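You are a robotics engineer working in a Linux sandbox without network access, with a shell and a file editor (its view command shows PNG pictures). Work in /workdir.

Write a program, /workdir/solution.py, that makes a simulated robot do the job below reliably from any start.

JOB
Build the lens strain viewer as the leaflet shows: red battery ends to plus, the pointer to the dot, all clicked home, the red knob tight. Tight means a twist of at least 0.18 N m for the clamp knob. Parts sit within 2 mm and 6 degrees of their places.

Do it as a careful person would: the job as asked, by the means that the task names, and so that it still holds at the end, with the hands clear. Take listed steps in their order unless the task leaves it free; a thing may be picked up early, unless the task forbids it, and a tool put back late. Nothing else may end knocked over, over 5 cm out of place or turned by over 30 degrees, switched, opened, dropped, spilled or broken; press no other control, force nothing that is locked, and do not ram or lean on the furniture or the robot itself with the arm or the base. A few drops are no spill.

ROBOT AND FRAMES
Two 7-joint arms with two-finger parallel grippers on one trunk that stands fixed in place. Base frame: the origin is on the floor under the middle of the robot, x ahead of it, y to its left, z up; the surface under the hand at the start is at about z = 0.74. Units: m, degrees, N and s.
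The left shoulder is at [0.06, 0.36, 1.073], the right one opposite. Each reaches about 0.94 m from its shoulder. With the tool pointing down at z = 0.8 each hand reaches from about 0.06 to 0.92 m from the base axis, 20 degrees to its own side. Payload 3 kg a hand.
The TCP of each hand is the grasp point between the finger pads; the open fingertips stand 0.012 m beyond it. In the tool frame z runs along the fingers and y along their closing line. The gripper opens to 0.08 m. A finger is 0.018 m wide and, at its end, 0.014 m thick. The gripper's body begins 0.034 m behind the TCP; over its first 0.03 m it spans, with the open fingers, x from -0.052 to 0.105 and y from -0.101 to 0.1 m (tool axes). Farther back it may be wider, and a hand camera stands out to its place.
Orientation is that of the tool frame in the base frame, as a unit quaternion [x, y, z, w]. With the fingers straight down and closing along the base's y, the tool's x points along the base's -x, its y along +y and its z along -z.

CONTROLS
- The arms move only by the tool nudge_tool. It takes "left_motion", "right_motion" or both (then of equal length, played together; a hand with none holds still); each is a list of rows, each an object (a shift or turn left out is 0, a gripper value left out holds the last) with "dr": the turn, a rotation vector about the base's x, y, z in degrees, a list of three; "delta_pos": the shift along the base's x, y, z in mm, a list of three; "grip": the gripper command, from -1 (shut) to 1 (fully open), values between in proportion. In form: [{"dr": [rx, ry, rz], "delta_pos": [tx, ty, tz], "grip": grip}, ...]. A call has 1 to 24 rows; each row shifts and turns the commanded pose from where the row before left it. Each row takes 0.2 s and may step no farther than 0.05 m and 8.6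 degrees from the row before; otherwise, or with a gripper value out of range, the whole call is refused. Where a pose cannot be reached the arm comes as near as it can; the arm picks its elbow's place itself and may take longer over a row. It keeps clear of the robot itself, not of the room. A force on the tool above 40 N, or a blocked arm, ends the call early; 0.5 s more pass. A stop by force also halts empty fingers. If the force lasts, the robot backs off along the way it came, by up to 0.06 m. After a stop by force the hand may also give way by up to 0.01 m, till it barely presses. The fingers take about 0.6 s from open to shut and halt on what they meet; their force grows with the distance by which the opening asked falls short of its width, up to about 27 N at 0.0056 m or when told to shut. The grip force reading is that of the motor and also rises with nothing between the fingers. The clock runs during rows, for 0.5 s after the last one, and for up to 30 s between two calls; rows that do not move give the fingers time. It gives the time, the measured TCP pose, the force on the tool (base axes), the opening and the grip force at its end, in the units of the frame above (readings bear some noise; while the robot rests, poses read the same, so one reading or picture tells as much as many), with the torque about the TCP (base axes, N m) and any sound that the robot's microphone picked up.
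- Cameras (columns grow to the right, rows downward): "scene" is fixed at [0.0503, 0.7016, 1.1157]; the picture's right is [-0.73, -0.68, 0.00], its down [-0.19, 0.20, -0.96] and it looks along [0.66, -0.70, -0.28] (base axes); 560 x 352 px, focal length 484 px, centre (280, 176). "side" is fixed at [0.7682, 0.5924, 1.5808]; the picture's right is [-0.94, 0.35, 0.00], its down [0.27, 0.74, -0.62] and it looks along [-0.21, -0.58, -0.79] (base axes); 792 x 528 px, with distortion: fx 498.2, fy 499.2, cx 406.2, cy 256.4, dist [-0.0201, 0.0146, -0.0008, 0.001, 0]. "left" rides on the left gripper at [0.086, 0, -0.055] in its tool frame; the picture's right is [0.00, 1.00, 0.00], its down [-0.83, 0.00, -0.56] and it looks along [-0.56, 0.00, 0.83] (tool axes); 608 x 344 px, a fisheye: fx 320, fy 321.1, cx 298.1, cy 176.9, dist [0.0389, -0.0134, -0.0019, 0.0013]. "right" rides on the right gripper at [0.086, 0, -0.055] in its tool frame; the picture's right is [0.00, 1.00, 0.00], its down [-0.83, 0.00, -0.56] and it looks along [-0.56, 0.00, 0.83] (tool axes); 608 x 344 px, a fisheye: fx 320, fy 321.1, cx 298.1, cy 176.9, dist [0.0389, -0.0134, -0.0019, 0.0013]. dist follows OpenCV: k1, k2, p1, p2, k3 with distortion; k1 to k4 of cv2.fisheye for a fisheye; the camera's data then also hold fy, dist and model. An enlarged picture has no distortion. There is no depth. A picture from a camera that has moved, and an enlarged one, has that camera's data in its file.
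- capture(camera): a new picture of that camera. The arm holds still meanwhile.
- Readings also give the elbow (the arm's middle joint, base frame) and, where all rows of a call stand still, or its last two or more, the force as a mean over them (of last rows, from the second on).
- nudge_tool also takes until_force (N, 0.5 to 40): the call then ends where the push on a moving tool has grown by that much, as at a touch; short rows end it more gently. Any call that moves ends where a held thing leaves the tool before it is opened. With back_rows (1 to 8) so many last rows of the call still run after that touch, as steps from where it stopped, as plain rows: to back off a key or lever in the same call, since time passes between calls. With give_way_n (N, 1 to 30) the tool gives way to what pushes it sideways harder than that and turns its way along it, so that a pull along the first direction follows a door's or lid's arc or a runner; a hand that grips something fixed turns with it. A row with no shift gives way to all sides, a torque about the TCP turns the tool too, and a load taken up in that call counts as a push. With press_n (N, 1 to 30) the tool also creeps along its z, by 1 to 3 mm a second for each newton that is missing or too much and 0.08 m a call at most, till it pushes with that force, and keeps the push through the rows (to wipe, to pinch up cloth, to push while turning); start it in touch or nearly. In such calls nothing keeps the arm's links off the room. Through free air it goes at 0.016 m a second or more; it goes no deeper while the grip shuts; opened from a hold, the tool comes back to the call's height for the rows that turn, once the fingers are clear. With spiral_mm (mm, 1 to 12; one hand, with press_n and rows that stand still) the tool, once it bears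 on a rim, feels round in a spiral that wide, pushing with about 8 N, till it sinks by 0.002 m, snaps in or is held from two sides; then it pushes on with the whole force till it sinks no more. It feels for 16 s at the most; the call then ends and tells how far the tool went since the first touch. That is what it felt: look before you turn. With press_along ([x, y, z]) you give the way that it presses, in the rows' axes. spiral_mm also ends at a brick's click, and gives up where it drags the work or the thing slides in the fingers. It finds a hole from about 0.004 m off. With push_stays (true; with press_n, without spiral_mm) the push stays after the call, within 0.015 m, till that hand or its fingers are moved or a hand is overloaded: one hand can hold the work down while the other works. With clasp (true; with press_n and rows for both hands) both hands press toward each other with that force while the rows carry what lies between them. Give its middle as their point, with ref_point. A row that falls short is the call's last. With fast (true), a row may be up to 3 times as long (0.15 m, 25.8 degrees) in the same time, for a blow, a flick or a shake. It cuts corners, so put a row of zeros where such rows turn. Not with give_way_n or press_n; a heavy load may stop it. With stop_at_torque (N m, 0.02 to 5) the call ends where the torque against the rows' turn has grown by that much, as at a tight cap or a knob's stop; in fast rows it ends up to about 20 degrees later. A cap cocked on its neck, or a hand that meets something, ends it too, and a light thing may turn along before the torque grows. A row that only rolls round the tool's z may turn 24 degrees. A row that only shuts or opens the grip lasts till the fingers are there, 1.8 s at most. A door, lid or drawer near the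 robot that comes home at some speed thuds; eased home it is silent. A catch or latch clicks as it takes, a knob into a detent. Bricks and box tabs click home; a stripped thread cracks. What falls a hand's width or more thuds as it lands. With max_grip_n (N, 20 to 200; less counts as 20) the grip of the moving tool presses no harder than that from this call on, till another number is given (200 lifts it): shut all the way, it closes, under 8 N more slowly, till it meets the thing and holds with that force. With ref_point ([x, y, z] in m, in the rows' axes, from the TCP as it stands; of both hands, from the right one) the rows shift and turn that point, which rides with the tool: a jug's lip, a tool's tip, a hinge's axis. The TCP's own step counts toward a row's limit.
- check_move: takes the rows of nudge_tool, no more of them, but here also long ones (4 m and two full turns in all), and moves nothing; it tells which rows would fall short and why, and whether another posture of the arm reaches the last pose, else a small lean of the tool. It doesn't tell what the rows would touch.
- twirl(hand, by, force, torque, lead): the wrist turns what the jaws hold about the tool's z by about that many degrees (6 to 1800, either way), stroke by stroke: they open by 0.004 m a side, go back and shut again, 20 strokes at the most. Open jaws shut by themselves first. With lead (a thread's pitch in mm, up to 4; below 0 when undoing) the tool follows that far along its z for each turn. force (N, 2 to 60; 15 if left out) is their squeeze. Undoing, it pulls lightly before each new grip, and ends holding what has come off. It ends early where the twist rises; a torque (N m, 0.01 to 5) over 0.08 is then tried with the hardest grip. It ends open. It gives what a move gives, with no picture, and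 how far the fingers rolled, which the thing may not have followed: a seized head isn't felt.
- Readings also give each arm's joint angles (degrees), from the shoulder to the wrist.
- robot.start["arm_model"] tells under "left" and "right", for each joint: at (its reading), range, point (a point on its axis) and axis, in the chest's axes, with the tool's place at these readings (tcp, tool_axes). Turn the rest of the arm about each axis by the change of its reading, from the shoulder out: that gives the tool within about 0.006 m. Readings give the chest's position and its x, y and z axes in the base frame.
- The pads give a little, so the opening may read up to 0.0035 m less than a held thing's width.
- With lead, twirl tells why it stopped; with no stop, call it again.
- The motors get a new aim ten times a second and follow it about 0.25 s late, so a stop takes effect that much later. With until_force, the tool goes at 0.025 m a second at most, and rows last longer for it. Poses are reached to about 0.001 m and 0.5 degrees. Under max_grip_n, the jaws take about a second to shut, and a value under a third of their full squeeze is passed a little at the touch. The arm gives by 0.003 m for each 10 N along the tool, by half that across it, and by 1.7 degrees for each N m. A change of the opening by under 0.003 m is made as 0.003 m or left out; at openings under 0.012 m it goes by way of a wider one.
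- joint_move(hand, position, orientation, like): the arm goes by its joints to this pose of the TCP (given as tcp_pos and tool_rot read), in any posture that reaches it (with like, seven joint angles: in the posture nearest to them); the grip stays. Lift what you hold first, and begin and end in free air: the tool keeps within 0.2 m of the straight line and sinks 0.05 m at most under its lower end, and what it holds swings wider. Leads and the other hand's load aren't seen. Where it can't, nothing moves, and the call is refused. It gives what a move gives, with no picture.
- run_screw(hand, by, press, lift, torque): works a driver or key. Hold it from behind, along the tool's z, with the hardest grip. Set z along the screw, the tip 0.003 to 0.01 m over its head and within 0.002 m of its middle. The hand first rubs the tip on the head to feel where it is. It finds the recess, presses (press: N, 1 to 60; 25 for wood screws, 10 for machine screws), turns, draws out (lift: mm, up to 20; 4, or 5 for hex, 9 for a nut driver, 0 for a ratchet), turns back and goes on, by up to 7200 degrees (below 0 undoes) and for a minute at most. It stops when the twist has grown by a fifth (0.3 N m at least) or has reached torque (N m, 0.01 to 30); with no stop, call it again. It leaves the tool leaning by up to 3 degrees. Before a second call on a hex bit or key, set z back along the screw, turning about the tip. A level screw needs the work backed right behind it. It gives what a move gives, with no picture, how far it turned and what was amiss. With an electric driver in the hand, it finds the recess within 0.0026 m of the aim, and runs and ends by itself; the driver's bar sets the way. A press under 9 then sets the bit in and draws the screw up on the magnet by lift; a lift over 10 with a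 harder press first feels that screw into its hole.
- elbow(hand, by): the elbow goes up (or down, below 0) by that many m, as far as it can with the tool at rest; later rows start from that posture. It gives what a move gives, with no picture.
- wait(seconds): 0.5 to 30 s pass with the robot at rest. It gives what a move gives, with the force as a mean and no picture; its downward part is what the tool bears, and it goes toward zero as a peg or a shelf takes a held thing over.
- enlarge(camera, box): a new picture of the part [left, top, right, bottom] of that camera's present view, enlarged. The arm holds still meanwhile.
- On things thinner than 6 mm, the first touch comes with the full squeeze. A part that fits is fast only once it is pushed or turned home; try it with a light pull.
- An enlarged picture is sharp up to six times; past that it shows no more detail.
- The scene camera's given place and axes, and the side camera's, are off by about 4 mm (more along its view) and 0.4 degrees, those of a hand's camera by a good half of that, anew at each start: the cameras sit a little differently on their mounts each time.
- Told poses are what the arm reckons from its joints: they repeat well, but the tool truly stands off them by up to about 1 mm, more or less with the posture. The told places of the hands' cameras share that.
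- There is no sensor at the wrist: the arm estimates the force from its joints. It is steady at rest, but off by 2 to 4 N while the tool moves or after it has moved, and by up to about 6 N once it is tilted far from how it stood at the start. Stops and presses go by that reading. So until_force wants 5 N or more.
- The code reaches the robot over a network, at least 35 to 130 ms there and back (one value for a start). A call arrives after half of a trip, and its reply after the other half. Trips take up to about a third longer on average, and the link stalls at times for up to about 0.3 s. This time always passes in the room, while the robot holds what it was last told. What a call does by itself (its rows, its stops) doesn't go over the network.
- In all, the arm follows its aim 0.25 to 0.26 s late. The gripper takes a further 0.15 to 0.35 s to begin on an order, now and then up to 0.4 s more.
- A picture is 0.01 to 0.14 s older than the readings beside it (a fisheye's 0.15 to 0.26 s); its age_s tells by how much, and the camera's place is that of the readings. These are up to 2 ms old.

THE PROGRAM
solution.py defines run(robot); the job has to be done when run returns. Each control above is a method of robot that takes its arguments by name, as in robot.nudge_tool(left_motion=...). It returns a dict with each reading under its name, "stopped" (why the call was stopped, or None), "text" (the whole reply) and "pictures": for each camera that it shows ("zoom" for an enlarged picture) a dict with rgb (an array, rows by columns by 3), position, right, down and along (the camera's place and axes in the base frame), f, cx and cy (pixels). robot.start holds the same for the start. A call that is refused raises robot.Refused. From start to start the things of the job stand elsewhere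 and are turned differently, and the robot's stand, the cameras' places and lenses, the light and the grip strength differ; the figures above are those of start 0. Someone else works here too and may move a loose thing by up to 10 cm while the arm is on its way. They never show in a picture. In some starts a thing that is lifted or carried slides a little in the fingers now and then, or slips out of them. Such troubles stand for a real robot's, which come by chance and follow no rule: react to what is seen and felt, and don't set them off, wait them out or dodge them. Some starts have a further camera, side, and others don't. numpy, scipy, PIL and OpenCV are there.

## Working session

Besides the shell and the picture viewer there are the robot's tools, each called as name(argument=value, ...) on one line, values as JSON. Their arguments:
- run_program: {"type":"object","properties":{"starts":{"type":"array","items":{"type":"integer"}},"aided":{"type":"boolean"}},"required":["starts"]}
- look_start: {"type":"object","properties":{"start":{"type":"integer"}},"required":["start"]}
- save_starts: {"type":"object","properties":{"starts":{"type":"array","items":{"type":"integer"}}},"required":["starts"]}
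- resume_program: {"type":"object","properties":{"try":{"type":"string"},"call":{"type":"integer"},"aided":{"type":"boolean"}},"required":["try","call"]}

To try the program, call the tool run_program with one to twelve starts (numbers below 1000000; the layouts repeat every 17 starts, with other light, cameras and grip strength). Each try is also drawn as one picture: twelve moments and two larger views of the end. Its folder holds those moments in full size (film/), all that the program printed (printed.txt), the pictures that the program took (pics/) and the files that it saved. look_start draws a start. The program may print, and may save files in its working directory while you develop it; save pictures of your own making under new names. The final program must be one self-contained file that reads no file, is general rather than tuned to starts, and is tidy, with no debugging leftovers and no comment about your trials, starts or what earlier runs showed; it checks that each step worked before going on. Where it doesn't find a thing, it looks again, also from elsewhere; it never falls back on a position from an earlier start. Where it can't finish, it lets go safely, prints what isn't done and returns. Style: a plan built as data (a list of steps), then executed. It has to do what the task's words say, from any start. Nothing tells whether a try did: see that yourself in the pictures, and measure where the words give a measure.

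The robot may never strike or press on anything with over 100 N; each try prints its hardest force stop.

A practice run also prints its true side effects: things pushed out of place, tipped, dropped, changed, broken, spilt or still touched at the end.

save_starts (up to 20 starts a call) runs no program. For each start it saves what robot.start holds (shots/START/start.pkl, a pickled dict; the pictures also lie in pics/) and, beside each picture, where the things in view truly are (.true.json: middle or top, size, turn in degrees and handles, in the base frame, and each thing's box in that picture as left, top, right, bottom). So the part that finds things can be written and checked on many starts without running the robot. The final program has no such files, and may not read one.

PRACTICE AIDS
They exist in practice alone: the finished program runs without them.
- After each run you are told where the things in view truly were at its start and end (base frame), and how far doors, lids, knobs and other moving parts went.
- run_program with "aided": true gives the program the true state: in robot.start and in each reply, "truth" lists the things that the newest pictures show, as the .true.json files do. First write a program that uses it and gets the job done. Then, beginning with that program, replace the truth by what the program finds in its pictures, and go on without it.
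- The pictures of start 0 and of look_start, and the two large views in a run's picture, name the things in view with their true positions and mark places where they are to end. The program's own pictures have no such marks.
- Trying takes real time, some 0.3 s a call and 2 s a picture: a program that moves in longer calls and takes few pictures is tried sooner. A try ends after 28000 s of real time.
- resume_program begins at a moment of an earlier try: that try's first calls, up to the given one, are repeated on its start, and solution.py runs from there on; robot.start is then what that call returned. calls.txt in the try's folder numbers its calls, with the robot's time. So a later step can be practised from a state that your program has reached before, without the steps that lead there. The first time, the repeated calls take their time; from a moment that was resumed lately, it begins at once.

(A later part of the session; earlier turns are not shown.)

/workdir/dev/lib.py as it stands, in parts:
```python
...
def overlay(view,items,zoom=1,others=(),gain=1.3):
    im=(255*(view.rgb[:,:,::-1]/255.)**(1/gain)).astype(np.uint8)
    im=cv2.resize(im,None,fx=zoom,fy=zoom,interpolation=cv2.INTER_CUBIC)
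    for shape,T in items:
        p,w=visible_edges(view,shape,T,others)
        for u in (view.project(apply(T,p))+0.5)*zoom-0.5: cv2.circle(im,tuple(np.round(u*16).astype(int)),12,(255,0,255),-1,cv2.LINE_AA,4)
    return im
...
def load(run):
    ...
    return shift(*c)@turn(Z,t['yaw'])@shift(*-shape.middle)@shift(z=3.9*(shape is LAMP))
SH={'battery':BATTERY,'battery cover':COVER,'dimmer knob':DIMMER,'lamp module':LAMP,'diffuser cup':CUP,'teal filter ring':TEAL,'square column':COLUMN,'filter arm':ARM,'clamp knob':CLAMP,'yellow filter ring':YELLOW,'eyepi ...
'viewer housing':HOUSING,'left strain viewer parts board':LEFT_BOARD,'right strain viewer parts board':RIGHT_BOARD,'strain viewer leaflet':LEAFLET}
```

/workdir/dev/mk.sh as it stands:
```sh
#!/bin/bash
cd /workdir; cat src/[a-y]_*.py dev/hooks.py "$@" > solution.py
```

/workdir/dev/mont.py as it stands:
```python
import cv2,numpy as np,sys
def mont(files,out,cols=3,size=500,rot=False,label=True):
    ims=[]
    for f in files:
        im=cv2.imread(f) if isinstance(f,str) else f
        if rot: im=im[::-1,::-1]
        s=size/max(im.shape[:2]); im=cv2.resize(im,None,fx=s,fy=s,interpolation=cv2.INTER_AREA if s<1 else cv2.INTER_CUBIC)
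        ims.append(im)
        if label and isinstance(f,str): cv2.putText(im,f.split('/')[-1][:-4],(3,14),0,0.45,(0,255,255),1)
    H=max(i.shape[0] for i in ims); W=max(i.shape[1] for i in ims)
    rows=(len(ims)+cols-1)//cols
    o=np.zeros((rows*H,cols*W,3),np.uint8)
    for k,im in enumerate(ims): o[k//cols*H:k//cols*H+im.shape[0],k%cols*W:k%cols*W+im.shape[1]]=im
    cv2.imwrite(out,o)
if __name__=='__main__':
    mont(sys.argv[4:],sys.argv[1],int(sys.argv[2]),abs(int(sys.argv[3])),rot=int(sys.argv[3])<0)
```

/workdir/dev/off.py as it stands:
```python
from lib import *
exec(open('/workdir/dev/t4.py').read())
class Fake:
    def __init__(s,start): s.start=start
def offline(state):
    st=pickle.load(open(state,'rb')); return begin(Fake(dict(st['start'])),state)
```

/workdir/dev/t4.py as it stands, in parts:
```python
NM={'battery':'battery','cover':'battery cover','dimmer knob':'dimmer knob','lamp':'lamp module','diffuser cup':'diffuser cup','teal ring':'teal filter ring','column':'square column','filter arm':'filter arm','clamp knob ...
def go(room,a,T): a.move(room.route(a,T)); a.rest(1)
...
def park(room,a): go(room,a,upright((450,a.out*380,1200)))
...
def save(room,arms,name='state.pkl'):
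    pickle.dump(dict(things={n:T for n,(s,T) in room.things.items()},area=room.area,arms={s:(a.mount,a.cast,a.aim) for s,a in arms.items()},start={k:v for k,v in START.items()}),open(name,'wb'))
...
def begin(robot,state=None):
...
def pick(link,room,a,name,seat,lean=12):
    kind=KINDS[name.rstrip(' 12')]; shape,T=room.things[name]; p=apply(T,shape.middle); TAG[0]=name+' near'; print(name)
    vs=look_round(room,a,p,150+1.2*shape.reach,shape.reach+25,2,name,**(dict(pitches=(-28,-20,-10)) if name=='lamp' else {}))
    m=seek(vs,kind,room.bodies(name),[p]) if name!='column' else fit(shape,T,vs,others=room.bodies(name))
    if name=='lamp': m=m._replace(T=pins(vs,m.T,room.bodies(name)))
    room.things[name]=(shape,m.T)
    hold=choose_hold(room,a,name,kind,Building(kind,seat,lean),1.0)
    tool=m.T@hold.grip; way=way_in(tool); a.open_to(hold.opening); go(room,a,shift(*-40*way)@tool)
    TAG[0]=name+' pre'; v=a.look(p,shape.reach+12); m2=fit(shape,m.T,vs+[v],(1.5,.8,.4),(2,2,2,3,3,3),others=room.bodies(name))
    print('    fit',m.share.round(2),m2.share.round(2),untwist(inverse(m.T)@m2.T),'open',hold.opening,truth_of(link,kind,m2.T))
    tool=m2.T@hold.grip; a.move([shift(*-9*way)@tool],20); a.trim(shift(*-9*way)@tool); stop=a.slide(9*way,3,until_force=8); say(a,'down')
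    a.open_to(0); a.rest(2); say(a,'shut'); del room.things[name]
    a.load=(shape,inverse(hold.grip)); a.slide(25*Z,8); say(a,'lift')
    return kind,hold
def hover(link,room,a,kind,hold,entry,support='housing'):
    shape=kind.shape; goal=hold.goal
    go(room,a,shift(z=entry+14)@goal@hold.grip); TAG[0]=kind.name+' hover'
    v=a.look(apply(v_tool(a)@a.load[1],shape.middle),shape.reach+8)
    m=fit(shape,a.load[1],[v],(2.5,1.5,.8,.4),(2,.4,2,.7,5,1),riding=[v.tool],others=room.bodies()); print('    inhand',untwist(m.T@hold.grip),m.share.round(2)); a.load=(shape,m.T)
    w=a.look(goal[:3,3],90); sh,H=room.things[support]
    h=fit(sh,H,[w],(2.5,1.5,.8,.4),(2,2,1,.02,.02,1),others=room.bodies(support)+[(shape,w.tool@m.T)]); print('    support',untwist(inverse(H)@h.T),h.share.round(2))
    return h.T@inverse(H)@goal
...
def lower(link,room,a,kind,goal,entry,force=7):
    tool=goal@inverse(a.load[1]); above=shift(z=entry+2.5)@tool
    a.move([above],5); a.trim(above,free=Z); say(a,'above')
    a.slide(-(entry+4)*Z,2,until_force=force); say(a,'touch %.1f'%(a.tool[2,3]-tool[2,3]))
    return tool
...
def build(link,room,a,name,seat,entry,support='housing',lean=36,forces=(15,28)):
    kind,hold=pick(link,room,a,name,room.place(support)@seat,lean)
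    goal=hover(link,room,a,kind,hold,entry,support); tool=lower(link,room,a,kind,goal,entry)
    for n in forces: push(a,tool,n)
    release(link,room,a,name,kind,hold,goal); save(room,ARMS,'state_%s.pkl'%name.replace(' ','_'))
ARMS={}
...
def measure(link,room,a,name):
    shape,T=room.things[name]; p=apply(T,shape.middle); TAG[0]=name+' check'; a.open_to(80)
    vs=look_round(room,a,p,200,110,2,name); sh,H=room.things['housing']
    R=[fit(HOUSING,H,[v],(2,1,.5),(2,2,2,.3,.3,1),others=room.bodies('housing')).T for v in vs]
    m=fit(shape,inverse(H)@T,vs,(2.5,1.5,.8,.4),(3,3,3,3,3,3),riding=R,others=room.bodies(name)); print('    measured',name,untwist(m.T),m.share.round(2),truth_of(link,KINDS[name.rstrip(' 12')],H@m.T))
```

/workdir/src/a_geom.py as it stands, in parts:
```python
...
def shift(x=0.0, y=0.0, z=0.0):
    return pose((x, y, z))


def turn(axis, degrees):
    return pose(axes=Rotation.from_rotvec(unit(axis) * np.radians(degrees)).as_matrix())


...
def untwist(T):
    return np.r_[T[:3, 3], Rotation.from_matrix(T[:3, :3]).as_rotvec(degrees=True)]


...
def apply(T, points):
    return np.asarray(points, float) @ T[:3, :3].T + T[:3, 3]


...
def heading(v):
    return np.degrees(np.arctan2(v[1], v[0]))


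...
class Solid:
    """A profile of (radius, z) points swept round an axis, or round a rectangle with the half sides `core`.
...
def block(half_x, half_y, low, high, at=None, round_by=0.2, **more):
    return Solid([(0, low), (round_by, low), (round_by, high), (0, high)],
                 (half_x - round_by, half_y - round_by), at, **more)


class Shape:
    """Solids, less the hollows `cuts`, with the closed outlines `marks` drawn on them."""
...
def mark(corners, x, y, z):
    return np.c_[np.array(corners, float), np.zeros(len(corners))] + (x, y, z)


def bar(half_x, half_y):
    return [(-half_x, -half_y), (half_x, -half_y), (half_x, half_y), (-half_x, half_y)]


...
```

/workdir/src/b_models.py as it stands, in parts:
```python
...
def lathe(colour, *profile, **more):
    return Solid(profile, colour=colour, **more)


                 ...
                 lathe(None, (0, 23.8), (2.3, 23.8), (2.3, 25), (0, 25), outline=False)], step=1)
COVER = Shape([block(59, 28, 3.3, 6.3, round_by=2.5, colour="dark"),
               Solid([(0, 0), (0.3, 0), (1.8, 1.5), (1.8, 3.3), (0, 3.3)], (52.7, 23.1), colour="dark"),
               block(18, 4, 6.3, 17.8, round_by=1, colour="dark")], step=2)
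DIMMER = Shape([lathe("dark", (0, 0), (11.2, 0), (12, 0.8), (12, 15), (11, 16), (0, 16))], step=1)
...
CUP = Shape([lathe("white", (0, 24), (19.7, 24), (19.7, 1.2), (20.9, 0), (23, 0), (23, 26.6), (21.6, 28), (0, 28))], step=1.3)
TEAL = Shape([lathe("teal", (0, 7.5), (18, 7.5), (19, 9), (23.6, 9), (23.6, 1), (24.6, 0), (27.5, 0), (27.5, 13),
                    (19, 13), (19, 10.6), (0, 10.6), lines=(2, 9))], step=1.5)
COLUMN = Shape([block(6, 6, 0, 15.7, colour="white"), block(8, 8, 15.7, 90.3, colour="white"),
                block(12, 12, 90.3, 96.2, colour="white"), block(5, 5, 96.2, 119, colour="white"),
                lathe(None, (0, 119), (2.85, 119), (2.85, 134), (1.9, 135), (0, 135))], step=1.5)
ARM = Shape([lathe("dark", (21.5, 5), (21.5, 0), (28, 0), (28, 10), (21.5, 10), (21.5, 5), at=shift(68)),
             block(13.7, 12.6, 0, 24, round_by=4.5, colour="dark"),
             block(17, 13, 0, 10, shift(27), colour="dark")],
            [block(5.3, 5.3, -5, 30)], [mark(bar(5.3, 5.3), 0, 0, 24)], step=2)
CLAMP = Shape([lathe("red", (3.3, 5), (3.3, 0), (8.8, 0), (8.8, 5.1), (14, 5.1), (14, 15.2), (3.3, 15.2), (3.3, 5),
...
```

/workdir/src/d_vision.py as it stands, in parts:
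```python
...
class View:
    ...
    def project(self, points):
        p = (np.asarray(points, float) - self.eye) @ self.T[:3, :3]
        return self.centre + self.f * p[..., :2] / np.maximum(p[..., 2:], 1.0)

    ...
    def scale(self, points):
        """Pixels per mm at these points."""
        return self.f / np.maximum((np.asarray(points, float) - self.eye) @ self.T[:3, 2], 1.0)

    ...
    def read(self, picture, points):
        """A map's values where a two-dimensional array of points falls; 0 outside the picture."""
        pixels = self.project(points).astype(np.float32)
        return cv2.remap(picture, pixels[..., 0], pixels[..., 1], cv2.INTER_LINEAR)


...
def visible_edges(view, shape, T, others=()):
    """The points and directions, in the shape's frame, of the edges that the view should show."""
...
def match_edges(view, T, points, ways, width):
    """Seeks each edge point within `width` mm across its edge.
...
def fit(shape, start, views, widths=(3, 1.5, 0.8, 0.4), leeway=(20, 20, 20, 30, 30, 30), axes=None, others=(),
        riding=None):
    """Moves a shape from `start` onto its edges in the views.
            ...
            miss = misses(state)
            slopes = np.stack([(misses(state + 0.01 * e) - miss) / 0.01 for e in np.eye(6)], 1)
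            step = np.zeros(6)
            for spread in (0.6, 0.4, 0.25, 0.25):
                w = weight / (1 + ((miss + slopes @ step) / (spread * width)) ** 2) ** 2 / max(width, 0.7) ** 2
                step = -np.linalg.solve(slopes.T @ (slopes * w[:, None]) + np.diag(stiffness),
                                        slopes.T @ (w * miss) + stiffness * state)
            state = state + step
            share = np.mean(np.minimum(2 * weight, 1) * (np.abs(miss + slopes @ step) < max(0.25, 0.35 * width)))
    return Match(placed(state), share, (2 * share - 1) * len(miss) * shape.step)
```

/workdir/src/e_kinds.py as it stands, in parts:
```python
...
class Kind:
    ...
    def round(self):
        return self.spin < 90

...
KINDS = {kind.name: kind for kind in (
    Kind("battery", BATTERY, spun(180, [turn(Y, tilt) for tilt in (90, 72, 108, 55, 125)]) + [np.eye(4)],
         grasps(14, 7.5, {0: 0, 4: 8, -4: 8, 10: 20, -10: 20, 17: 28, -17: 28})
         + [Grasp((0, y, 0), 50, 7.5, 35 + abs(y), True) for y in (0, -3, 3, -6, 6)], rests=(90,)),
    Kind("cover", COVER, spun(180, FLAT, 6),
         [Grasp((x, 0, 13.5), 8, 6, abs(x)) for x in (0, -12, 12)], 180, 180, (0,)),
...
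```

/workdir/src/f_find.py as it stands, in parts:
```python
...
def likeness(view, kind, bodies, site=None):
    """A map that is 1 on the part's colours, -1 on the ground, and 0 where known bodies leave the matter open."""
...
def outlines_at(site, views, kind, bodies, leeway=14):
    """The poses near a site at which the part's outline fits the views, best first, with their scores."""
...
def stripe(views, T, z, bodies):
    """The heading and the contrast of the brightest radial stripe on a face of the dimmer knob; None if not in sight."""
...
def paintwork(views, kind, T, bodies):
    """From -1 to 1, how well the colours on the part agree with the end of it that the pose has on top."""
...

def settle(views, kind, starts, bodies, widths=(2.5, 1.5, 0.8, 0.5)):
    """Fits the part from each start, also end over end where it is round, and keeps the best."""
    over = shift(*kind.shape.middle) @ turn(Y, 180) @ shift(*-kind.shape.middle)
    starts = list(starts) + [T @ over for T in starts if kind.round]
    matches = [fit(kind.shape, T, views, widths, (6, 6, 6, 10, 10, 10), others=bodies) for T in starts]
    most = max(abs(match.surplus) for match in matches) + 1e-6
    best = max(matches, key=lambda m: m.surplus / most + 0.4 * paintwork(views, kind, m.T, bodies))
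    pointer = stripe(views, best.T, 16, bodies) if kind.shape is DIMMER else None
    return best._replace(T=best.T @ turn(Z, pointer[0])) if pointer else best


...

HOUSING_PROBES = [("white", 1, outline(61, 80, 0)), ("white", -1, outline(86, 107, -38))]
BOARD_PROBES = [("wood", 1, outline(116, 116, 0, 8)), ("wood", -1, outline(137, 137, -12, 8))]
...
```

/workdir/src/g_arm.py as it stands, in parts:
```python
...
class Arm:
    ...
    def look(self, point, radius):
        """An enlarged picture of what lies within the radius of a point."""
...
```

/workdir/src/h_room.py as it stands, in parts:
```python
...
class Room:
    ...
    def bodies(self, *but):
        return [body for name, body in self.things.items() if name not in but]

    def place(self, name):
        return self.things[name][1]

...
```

View /workdir/pics/a.png

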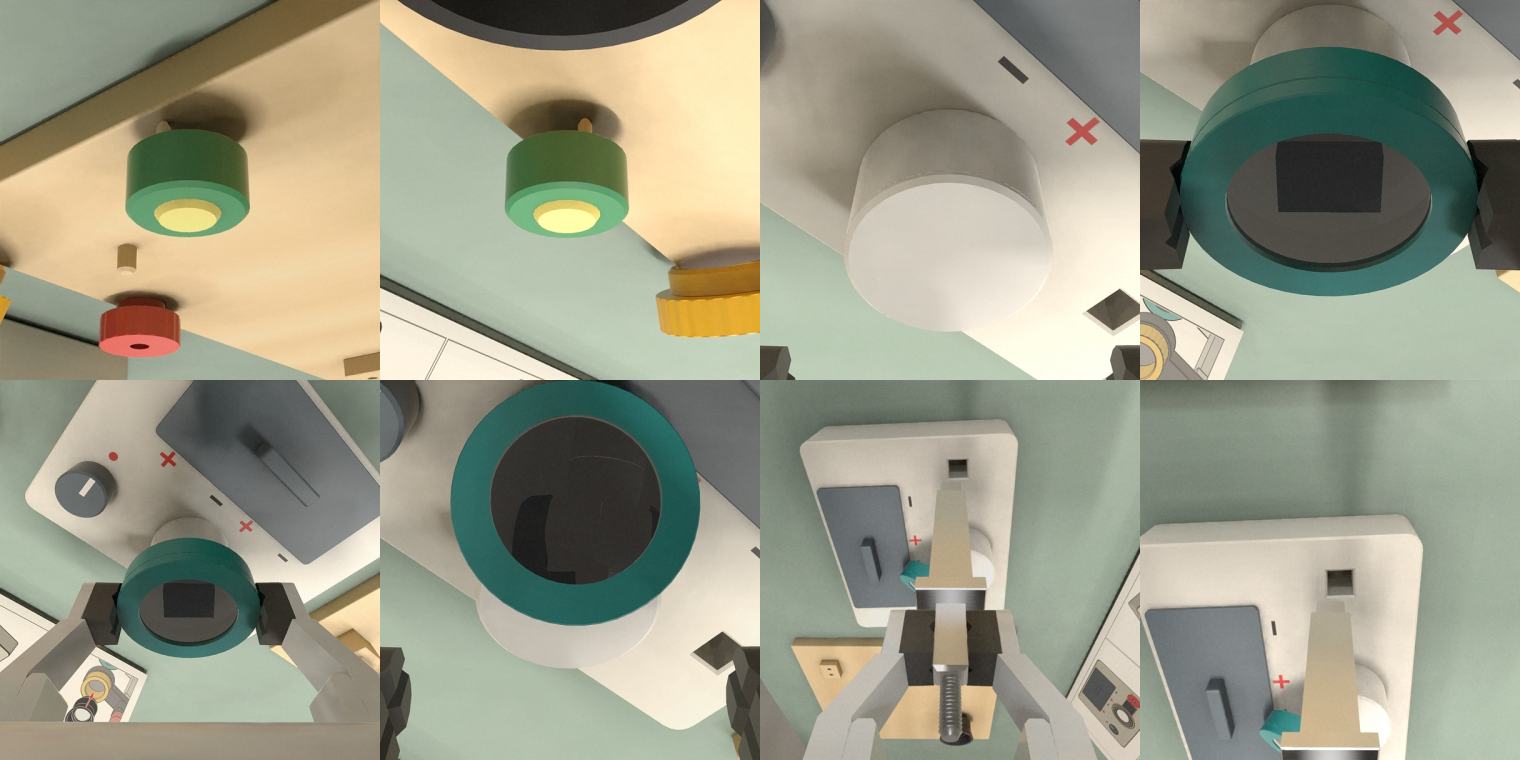

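```bash
cd /workdir; cd dev; cat > d1.py <<'E'
from off import *
V=load('019'); link,room,arms=offline('/workdir/runs/019_start15/state_lamp.pkl')
for v in V: v.cast=arms[v.side].cast
vs=[v for v in V if v.tag=='diffuser cup near']; k=KINDS['diffuser cup']; B=room.bodies('diffuser cup'); p=apply(room.place('diffuser cup'),CUP.middle)
O=outlines_at(p,vs,k,B); print([(untwist(T).round(),round(s,2)) for T,s in O])
T0=shift(489,-202.3,752); print(fit(CUP,T0,vs,(2.5,1.5,.8,.5),others=B))
ims=[]
for v in vs:
    like,seen=likeness(v,k,B,p); ims+=[overlay(v,[(CUP,T0)],gain=1),cv2.cvtColor((127+127*like).astype(np.uint8),cv2.COLOR_GRAY2BGR)]
W=load('015')
for v in [w for w in W if w.tag=='survey' and w.side=='right']:
    u=v.project(p).astype(int); c=lambda im:cv2.resize(im[max(0,u[1]-60):u[1]+60,max(0,u[0]-60):u[0]+60],(380,380))
    v.cast=arms['right'].cast; like,seen=likeness(v,k,B,p); ims+=[c(overlay(v,[(CUP,T0)],gain=1)),c(cv2.cvtColor((127+127*like).astype(np.uint8),cv2.COLOR_GRAY2BGR))]
ims=[cv2.resize(i,(300,300),interpolation=cv2.INTER_AREA) for i in ims]
cv2.imwrite('/workdir/pics/a.png',np.vstack([np.hstack(ims[0::2]),np.hstack(ims[1::2])]))
E
python d1.py
```

```text
[(array([ 485., -191.,  783.,   82.,  112.,  -29.]), np.float64(0.76)), (array([ 492., -210.,  763.,  -43.,   30.,   93.]), np.float64(0.76)), (array([ 495., -205.,  764.,  -57.,   17.,  149.]), np.float64(0.76)), (array([ 482., -194.,  786.,   46.,  136.,  -22.]), np.float64(0.75))]
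Match(T=array([[   1.  ,   -0.  ,    0.  ,  489.13],
       [   0.  ,    1.  ,    0.  , -201.88],
       [  -0.  ,   -0.  ,    1.  ,  752.5 ],
       [   0.  ,    0.  ,    0.  ,    1.  ]]), share=np.float32(0.9569184), surplus=np.float32(361.14832))
```

View /workdir/pics/a.png

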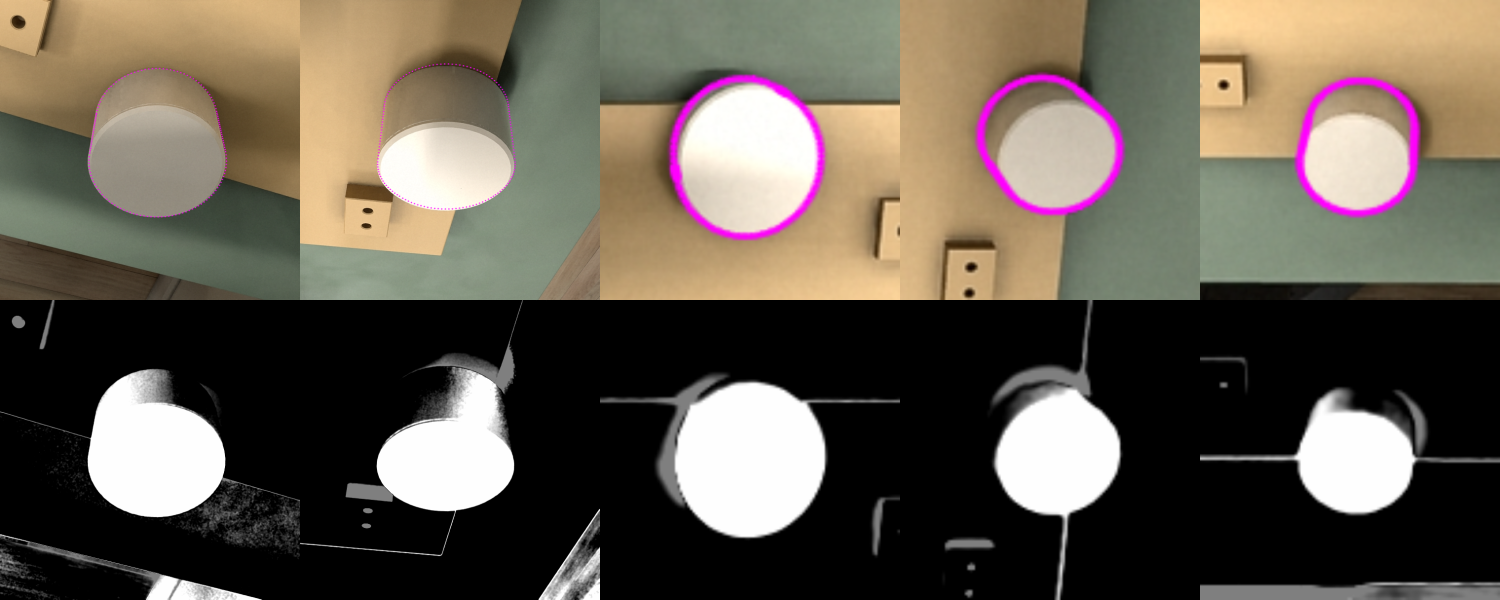

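```bash
cd /workdir/dev; cat >> lib.py <<'E'
def edgepic(v,shape,T,others=(),size=500,width=.5):
    im=(255*(v.rgb[:,:,::-1]/255.)**(1/1.4)).astype(np.uint8); p,w=visible_edges(v,shape,T,others); px,ac,wt=match_edges(v,T,p,w,max(width,.8)); u=v.project(apply(T,p))
    miss=((u-px)*ac).sum(1)/v.scale(apply(T,p))
    for a,m,k in zip(u,miss,wt): cv2.circle(im,tuple(np.round(a*16).astype(int)),24,(255,0,0) if k<.3 else (0,255,0) if abs(m)<.25 else (0,0,255),-1,cv2.LINE_AA,4)
    return cv2.resize(im,(size,size),interpolation=cv2.INTER_AREA)
def sheet(ims,cols,name='a'):
    ims=ims+[ims[0]*0]*(-len(ims)%cols); cv2.imwrite('/workdir/pics/%s.png'%name,np.vstack([np.hstack(ims[i:i+cols]) for i in range(0,len(ims),cols)]))
E
cat > d1.py <<'E'
from off import *
ims=[]
for run,name in(('017','cover'),('019','filter arm'),('019','teal ring')):
    V=load(run); link,room,arms=offline('/workdir/runs/015_start15/state.pkl'); sh,T=room.things[name]
    vs=[v for v in V if v.tag in(name+' near',name+' pre')]; m=fit(sh,T,vs,(3,1.5,.8,.4),others=room.bodies(name)); print(name,untwist(m.T),m.share)
    ims+=[edgepic(v,sh,m.T,room.bodies(name)) for v in vs[1:]]
sheet(ims[0::2]+ims[1::2],3)
E
python d1.py
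```

```text
cover [559.36 412.32 751.39   0.77   0.48  69.09] 0.64530903
filter arm [653.86 421.94 758.57  -0.11   0.4  -88.05] 0.5620819
teal ring [ 470.04 -317.23  750.45    2.73  -22.74  -17.36] 0.65628844
```

View /workdir/pics/a.png

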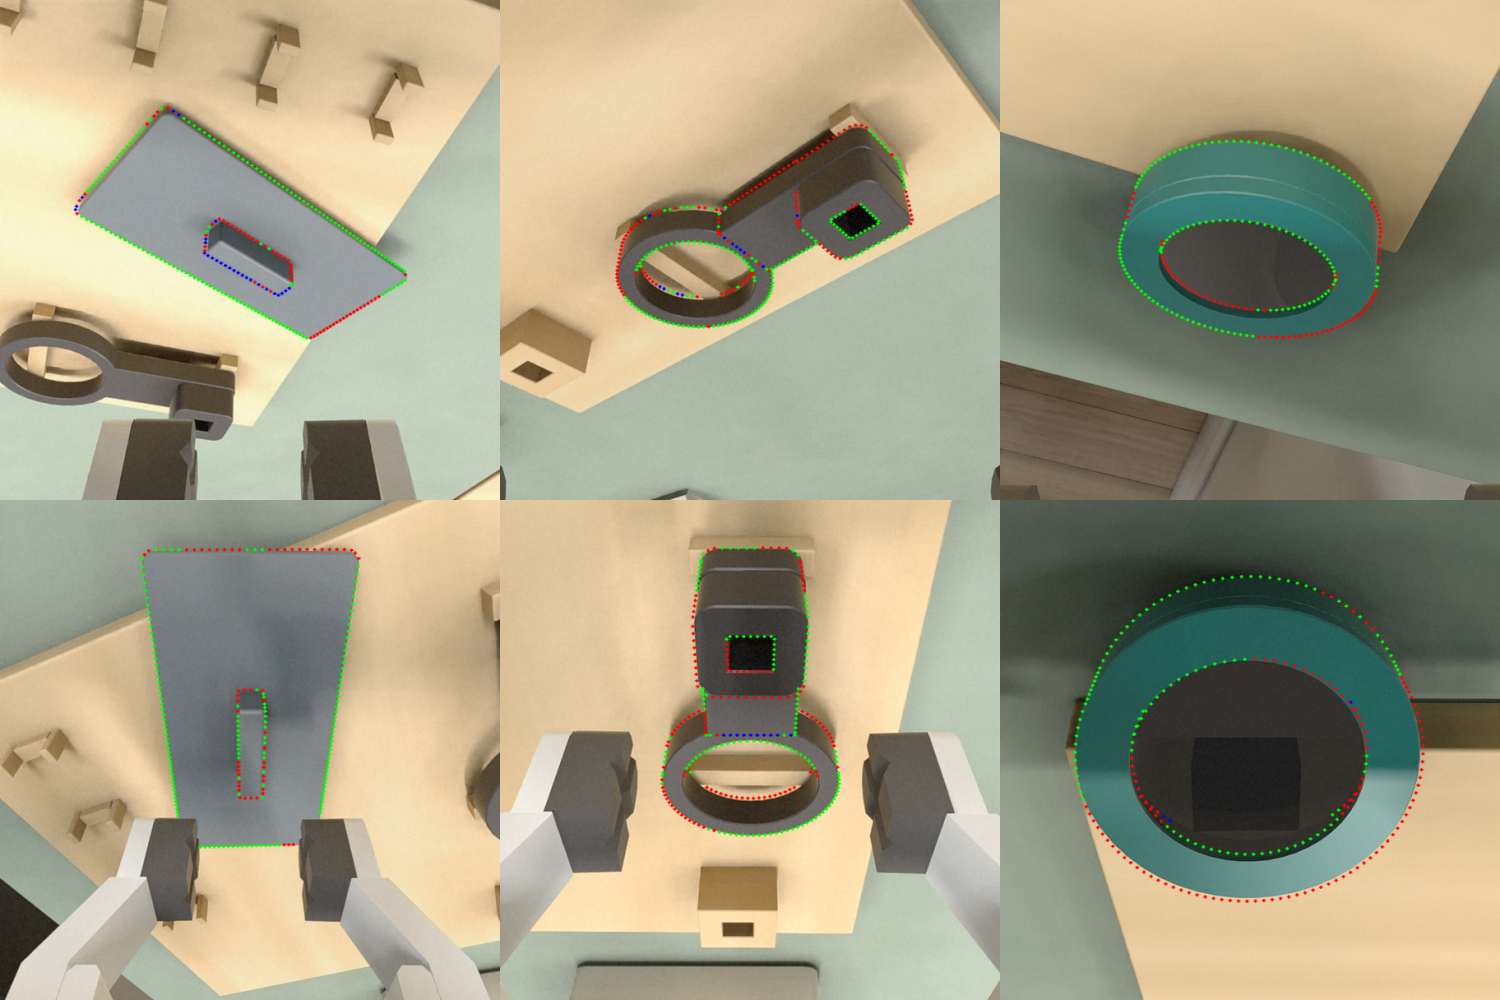

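```bash
cd /workdir/dev; cat > tune.py <<'E'
from off import *
def score(sh,groups):
    tot=0;n=0
    for vs,T,B in groups:
        for v in vs:
            m=fit(sh,T,[v],(.8,.4),(.3,.3,.3,.3,.3,.3),others=B); p,w=visible_edges(v,sh,m.T,B); px,ac,wt=match_edges(v,m.T,p,w,.8); W=apply(m.T,p)
            miss=((v.project(W)-px)*ac).sum(1)/v.scale(W); tot+=(np.minimum(2*wt,1)*np.exp(-(miss/.3)**2)).mean(); n+=1
    return tot/n
def tune(make,P,sets):
    def regroup(): return [(vs,fit(make(**P),T,vs,(2,1,.5),others=B).T,B) for vs,T,B in sets]
    G=regroup(); best=score(make(**P),G); b0=best
    for d in(.5,.25):
        for k in P:
            for sg in(1,-1):
                moved=False
                while True:
                    Q=dict(P); Q[k]=round(Q[k]+sg*d,2)
                    if Q[k]<=0: break
                    s=score(make(**Q),G)
                    if s>best+.002: best=s; P.update(Q); moved=True
                    else: break
                if moved: break
        G=regroup(); best=score(make(**P),G)
    print(P,'%.2f>%.2f'%(b0,best),[untwist(g[1]) for g in G],flush=True)
def getset(run,name,state='/workdir/runs/015_start15/state.pkl'):
    V=load(run); link,room,arms=offline(state); return [v for v in V if v.tag in(name+' near',name+' pre')],room.place(name),room.bodies(name)
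def arm(ri,ro,t,d,bx,by,h,rb,ch,w,hole):
    return Shape([lathe("dark",(ri,5),(ri,0),(ro,0),(ro,t),(ri,t),(ri,5),at=shift(d)),Solid([(0,0),(rb,0),(rb,h-ch),(rb-ch,h),(0,h)],(bx-rb,by-rb)),block(18,w,0,t,shift(26))],[block(hole,hole,-5,30)],[mark(bar(hole,hole),0,0,h)],step=2)
def cover(a,b,r,t,ra,rb,h,ch):
    return Shape([block(a,b,3.3,t,round_by=r),Solid([(0,0),(0.3,0),(1.8,1.5),(1.8,3.3),(0,3.3)],(52.7,23.1)),Solid([(0,t),(1.5,t),(1.5,h-ch),(1.5-min(ch,1.4),h),(0,h)],(ra-1.5,rb-1.5))],step=2)
def teal(ro,h,rw,zw,ch):
    return Shape([lathe("teal",(0,7.5),(18,7.5),(19,9),(23.6,9),(23.6,1),(24.6,0),(ro,0),(ro,h-ch),(ro-ch,h),(rw,h),(rw,zw),(0,zw),lines=(2,10))])
def col(s,fl,z1,z2,sp,z3,rs,z4):
    return Shape([block(6,6,0,15.7),block(s,s,15.7,z1),block(fl,fl,z1,z2),block(sp,sp,z2,z3),lathe(None,(0,z3),(rs,z3),(rs,z4-1),(rs-1,z4),(0,z4))])
if __name__=='__main__':
  if sys.argv[1]=='a':
    tune(arm,dict(ri=21.5,ro=28,t=10,d=68,bx=13.7,by=12.6,h=24,rb=4.5,ch=.3,w=13,hole=5.3),[getset('019','filter arm')])
    tune(col,dict(s=8,fl=12,z1=90.3,z2=96.2,sp=5,z3=119,rs=2.85,z4=135),[getset('019','column')])
  else:
    tune(cover,dict(a=59,b=28,r=2.5,t=6.3,ra=18,rb=4,h=17.8,ch=.5),[getset('017','cover')])
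    tune(teal,dict(ro=27.5,h=13,rw=19,zw=10.6,ch=.25),[getset('019','teal ring'),getset('018','teal ring')])
E
(python tune.py a > /tmp/a.txt 2>&1 &); python tune.py b; sleep 15; cat /tmp/a.txt
```

```text
{'a': 59, 'b': 28, 'r': 3.0, 't': 6.3, 'ra': 17.25, 'rb': 4.5, 'h': 17.3, 'ch': 0.5} 0.66>0.70 [array([559.39, 412.33, 751.37,   0.77,   0.57,  69.06])]
{'ro': 27.5, 'h': 12.5, 'rw': 18.75, 'zw': 10.85, 'ch': 0.5} 0.64>0.79 [array([ 469.84, -317.04,  750.7 ,    2.02,  -22.05,  -10.41]), array([ 469.6 , -317.06,  750.84,    2.92,  -22.02,  -14.41])]
{'ri': 21.5, 'ro': 27.75, 't': 10.5, 'd': 68, 'bx': 13.45, 'by': 12.6, 'h': 23.5, 'rb': 4.75, 'ch': 0.3, 'w': 12.5, 'hole': 5.3} 0.56>0.65 [array([653.94, 422.18, 759.21,   0.58,   0.66, -88.15])]
{'s': 8, 'fl': 12, 'z1': 90.8, 'z2': 96.2, 'sp': 5, 'z3': 118.75, 'rs': 2.85, 'z4': 135} 0.73>0.75 [array([654.38, 258.65, 753.33,  -0.03,   0.09,   1.52])]
```

```bash
cd /workdir; python - <<'E'
s=open('src/b_models.py').read()
s=s.replace("block(59, 28, 3.3, 6.3, round_by=2.5,","block(59, 28, 3.3, 6.3, round_by=3,").replace("block(18, 4, 6.3, 17.8, round_by=1,","block(17.3, 4.1, 6.3, 17.3, round_by=1.5,")
s=s.replace("""(27.5, 0), (27.5, 13),
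                    (19, 13), (19, 10.6), (0, 10.6), lines=(2, 9))]""","""(27.5, 0), (27.5, 12.5),
                    (18.8, 12.5), (18.8, 10.8), (0, 10.8), lines=(2, 9))]""")
s=s.replace("(28, 0), (28, 10), (21.5, 10)","(27.8, 0), (27.8, 10.2), (21.5, 10.2)").replace("block(13.7, 12.6, 0, 24, round_by=4.5","block(13.5, 12.6, 0, 23.6, round_by=4.7").replace("block(17, 13, 0, 10, shift(27)","block(18, 12.5, 0, 10.2, shift(26)").replace("0, 0, 24)], step=2)","0, 0, 23.6)], step=2)")
s=s.replace("15.7, 90.3,","15.7, 90.6,").replace("12, 90.3, 96.2","12, 90.6, 96.2")
open('src/b_models.py','w').write(s)
s=open('src/d_vision.py').read()
s=s.replace("< max(0.25, 0.35 * width))","< max(0.45, 0.35 * width))")
open('src/d_vision.py','w').write(s)
s=open('src/f_find.py').read()
a=s.index('def settle('); b=s.index('HOUSING_PROBES')
s=s[:a]+'''def settle(views, kind, starts, bodies, widths=(4, 2.5, 1.5, 0.8, 0.5)):
    """Fits the part from each start and keeps the best fit; a round part is then tried end over end, too."""
    def fitted(T):
        return fit(kind.shape, T, views, widths, (6, 6, 6, 12, 12, 12), others=bodies)

    matches = sorted(map(fitted, starts), key=lambda m: -m.surplus)[:2]
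    if kind.round:
        over = shift(*kind.shape.middle) @ turn(Y, 180) @ shift(*-kind.shape.middle)
        matches += [fitted(match.T @ over) for match in matches]
    most = max(abs(match.surplus) for match in matches) + 1e-6
    return max(matches, key=lambda m: m.surplus / most + 0.4 * paintwork(views, kind, m.T, bodies))


def seek(views, kind, bodies, places):
    """The best fit of the part at any of the places, or None."""
    middle, rated = kind.shape.middle, []
    for site in places:
        outlines = outlines_at(site, views, kind, bodies)
        if not outlines or outlines[0][1] < 0.25:
            continue
        there = shift(*apply(outlines[0][0], middle))
        tilts = [turn(Z, yaw) @ turn(Y, tilt) for tilt in (24, 50, 90) for yaw in range(0, 360, 60)]
        usual = [there @ turn(Y, kind.rests[0]) @ shift(*-middle)] * kind.round
        match = settle(views, kind, [T for T, _ in outlines] + usual, bodies)
        if kind.round and match.share < 0.75 and outlines[0][1] > 0.5:
            match = settle(views, kind, [match.T] + [there @ tilt @ shift(*-middle) for tilt in tilts], bodies)
        rated.append((outlines[0][1] + match.share, match))
        if rated[-1][0] > 1.45:
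            break
    score, match = max(rated, key=lambda r: r[0], default=(0, None))
    return match if score > 0.95 and match.share > 0.45 else None


'''+s[b:]
open('src/f_find.py','w').write(s)
s=open('dev/t4.py').read()
s=s.replace("    if name=='lamp': m=","    if name=='dimmer knob': m=m._replace(T=m.T@turn(Z,stripe(vs,m.T,16,room.bodies(name))[0]))\n    if name=='lamp': m=")
open('dev/t4.py','w').write(s)
E
cd dev; cat > d1.py <<'E'
from off import *
import time
V=load('019'); link,room,arms=offline('/workdir/runs/019_start15/state_lamp.pkl')
for v in V: v.cast=arms[v.side].cast
vs=[v for v in V if v.tag=='diffuser cup near']; k=KINDS['diffuser cup']; B=room.bodies('diffuser cup'); p=apply(room.place('diffuser cup'),CUP.middle)
t=time.time(); m=seek(vs,k,B,[p]); print(untwist(m.T),m.share,time.time()-t)
E
python d1.py; cd ..; awk '$2>424 && $2<445' runs/019_start15/calls.txt | tr '\n' ';'
cat > dev/r.py <<'E'
def run(robot):
    link,room,arms=begin(robot,'/workdir/runs/019_start15/state_lamp.pkl'); ARMS.update(arms); L,R=arms['left'],arms['right']; H=room.place('housing')
    build(link,room,R,'diffuser cup',shift(31),22,forces=())
    build(link,room,R,'teal ring',shift(31,0,19),9,forces=()); park(room,R)
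    build(link,room,L,'column',shift(31,68,-15.7),15.7); measure(link,room,L,'column')
    build(link,room,L,'filter arm',shift(0,0,96.2)@turn(Z,-90-heading(room.place('column')[:3,0])),39,support='column'); measure(link,room,L,'filter arm'); park(room,L)
    kind,hold=pick(link,room,R,'clamp knob',room.place('column')@shift(z=120),0)
    goal=hover(link,room,R,kind,hold,15,'filter arm'); tool=lower(link,room,R,kind,goal,15); save(room,arms,'state_stud.pkl')
    TAG[0]='stud'; R.look(goal[:3,3],40)
E
dev/mk.sh dev/t4.py dev/r.py
```

```text
[ 489.13 -201.88  752.5    -0.12    0.1     0.18] 0.9962086 0.9032659530639648
260 424.1 s nudge_tool;261 424.8 s nudge_tool;262 426.6 s nudge_tool;263 426.6 s enlarge;264 427.9 s nudge_tool;265 429.9 s nudge_tool;266 430.7 s nudge_tool;267 431.4 s nudge_tool;268 431.4 s enlarge;269 436.8 s nudge_tool;270 438.8 s nudge_tool;271 439.5 s nudge_tool;272 439.6 s enlarge;273 444.4 s nudge_tool;
```

resume_program(try="019_start15", call=271, aided=true)

```text
start 15: the program crashed; ended at 542 s after 71 calls; force stops 0; side effects: none; picture: runs/020_start15/film.png
truly, at the start (base frame, m): diffuser cup middle [0.489, -0.202, 0.766], turned 102.0 degrees; teal filter ring middle [0.467, -0.317, 0.756], turned -93.0 degrees; filter arm middle [0.655, 0.381, 0.771], turned -88.0 degrees; yellow filter ring middle [0.71, -0.093, 0.757], turned -88.0 degrees; eyepiece middle [0.669, -0.274, 0.766], turned -44.0 degrees; battery middle [0.704, 0.276, 0.759], turned 171.0 degrees; battery middle [0.493, 0.228, 0.759], turned -28.0 degrees; battery cover middle [0.559, 0.413, 0.761], turned -111.0 degrees; lamp module middle [0.713, -0.196, 0.763], turned 19.0 degrees; square column middle [0.654, 0.259, 0.821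], turned -88.0 degrees; clamp knob middle [0.634, -0.108, 0.759], turned -72.0 degrees; dimmer knob middle [0.735, -0.285, 0.753], turned 45.0 degrees; left strain viewer parts board middle [0.581, 0.336, 0.755], turned -88.0 degrees; right strain viewer parts board middle [0.599, -0.225, 0.75], turned -90.0 degrees; viewer housing middle [0.629, 0.055, 0.764], turned -90.0 degrees
truly, at the end (base frame, m): diffuser cup middle [0.66, 0.056, 0.792], turned 104.0 degrees; teal filter ring middle [0.66, 0.056, 0.804], turned -49.0 degrees; filter arm middle [0.655, 0.381, 0.771], turned -88.0 degrees; yellow filter ring middle [0.71, -0.093, 0.757], turned -88.0 degrees; eyepiece middle [0.669, -0.274, 0.766], turned -44.0 degrees; battery cover middle [0.592, 0.056, 0.783], turned -90.0 degrees; lamp module middle [0.66, 0.056, 0.79], turned 90.0 degrees; square column middle [0.654, 0.259, 0.821], turned -88.0 degrees; clamp knob middle [0.634, -0.108, 0.759], turned -72.0 degrees; dimmer knob middle [0.662, -0.011, 0.786], turned -90.0 degrees; right strain viewer parts board middle [0.599, -0.225, 0.75], turned -90.0 degrees
0.4] tilt 0.2/0 yaw -1.9/102.0
    down 462.3 [ 488.7 -201.2  774.6] [-0.6, 1.4, -1.2] [-0.15, -0.16, 0.0] gap 64.0 
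    shut 465.1 [ 488.6 -201.3  774.6] [-0.5, 1.3, -1.2] [-0.14, -0.16, 0.0] gap 45.1 
    lift 466.4 [ 488.8 -201.3  799.4] [-0.5, 1.3, -3.7] [-0.21, -0.17, 0.07] gap 45.1 
    inhand [-0.1  -0.18  0.62 -0.02 -0.23 -0.  ] 0.98
    support [ 0.38  0.24 -0.28 -0.    0.   -0.24] 0.81
    above 476.6 [660.7  55.3 824.4] [-0.8, 2.3, -1.2] [-0.42, -0.06, 0.14] gap 45.1 
    touch 0.1 479.7 [660.3  55.8 800.7] [-0.8, 0.6, 4.4] [-0.25, 0.22, 0.14] gap 45.1 
    open 481.6 [660.7  55.5 798.9] [-1.0, 0.9, -0.9] [-0.07, -0.03, 0.01] gap 51.1 
    built [ 0.4 -0.7 -0.1] tilt 0.0/0 yaw -0.2/104.0
teal ring
    fit 0.98 0.97 [-0.09 -0.1  -0.1  -0.12  0.1   0.  ] open 73 [ 0.5 -0.1  0.4] tilt 22.3/22 yaw -16.3/-93.0
    down 515.5 [ 465.3 -317.   763.6] [-0.8, 0.7, -1.2] [-0.12, -0.03, 0.2] gap 73.1 
    shut 518.1 [ 465.  -317.3  763.7] [-0.3, 1.8, -2.3] [-0.28, 0.03, 0.25] gap 54.2 
    lift 519.4 [ 465.3 -317.8  789. ] [0.5, 1.6, -3.3] [-0.09, 0.1, 0.11] gap 54.2 
    inhand [-0.36 -0.13  0.33 -0.09  0.39 -0.02] 0.99
    support [ 0.27  0.25 -0.03  0.    0.   -0.24] 0.87
    above 528.7 [660.6  55.8 822.9] [-1.3, 1.8, -1.1] [-0.41, -0.22, 0.13] gap 54.2 
    touch 0.1 530.6 [660.8  56.  811.6] [-2.7, 0.8, 1.8] [-0.16, -0.35, 0.09] gap 54.2 
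    open 532.8 [661.1  55.7 809.7] [-1.6, 2.3, -1.1] [-0.2, -0.21, -0.04] gap 60.2 
    built [ 0.3 -0.7 -0.6] tilt 0.0/0 yaw 29.8/-49.0
Traceback (most recent call last):
  File "solution.py", line 1374, in run
    build(link,room,R,'teal ring',shift(31,0,19),9,forces=()); park(room,R)
                                                               ~~~~^^^^^^^^
  File "solution.py", line 1274, in park
    def park(room,a): go(room,a,upright((450,a.out*380,1200)))
                      ~~^^^^^^^^^^^^^^^^^^^^^^^^^^^^^^^^^^^^^^
  File "solution.py", line 1256, in go
    def go(room,a,T): a.move(room.route(a,T)); a.rest(1)
                      ~~~~~~^^^^^^^^^^^^^^^^^
  File "solution.py", line 961, in move
    raise Trouble(f"the {self.side} arm was stopped: {stop}")
<run_path>.Trouble: the right arm was stopped: stopped in row 6 (right hand): the arm was blocked; the commanded pose is now the measured one
```

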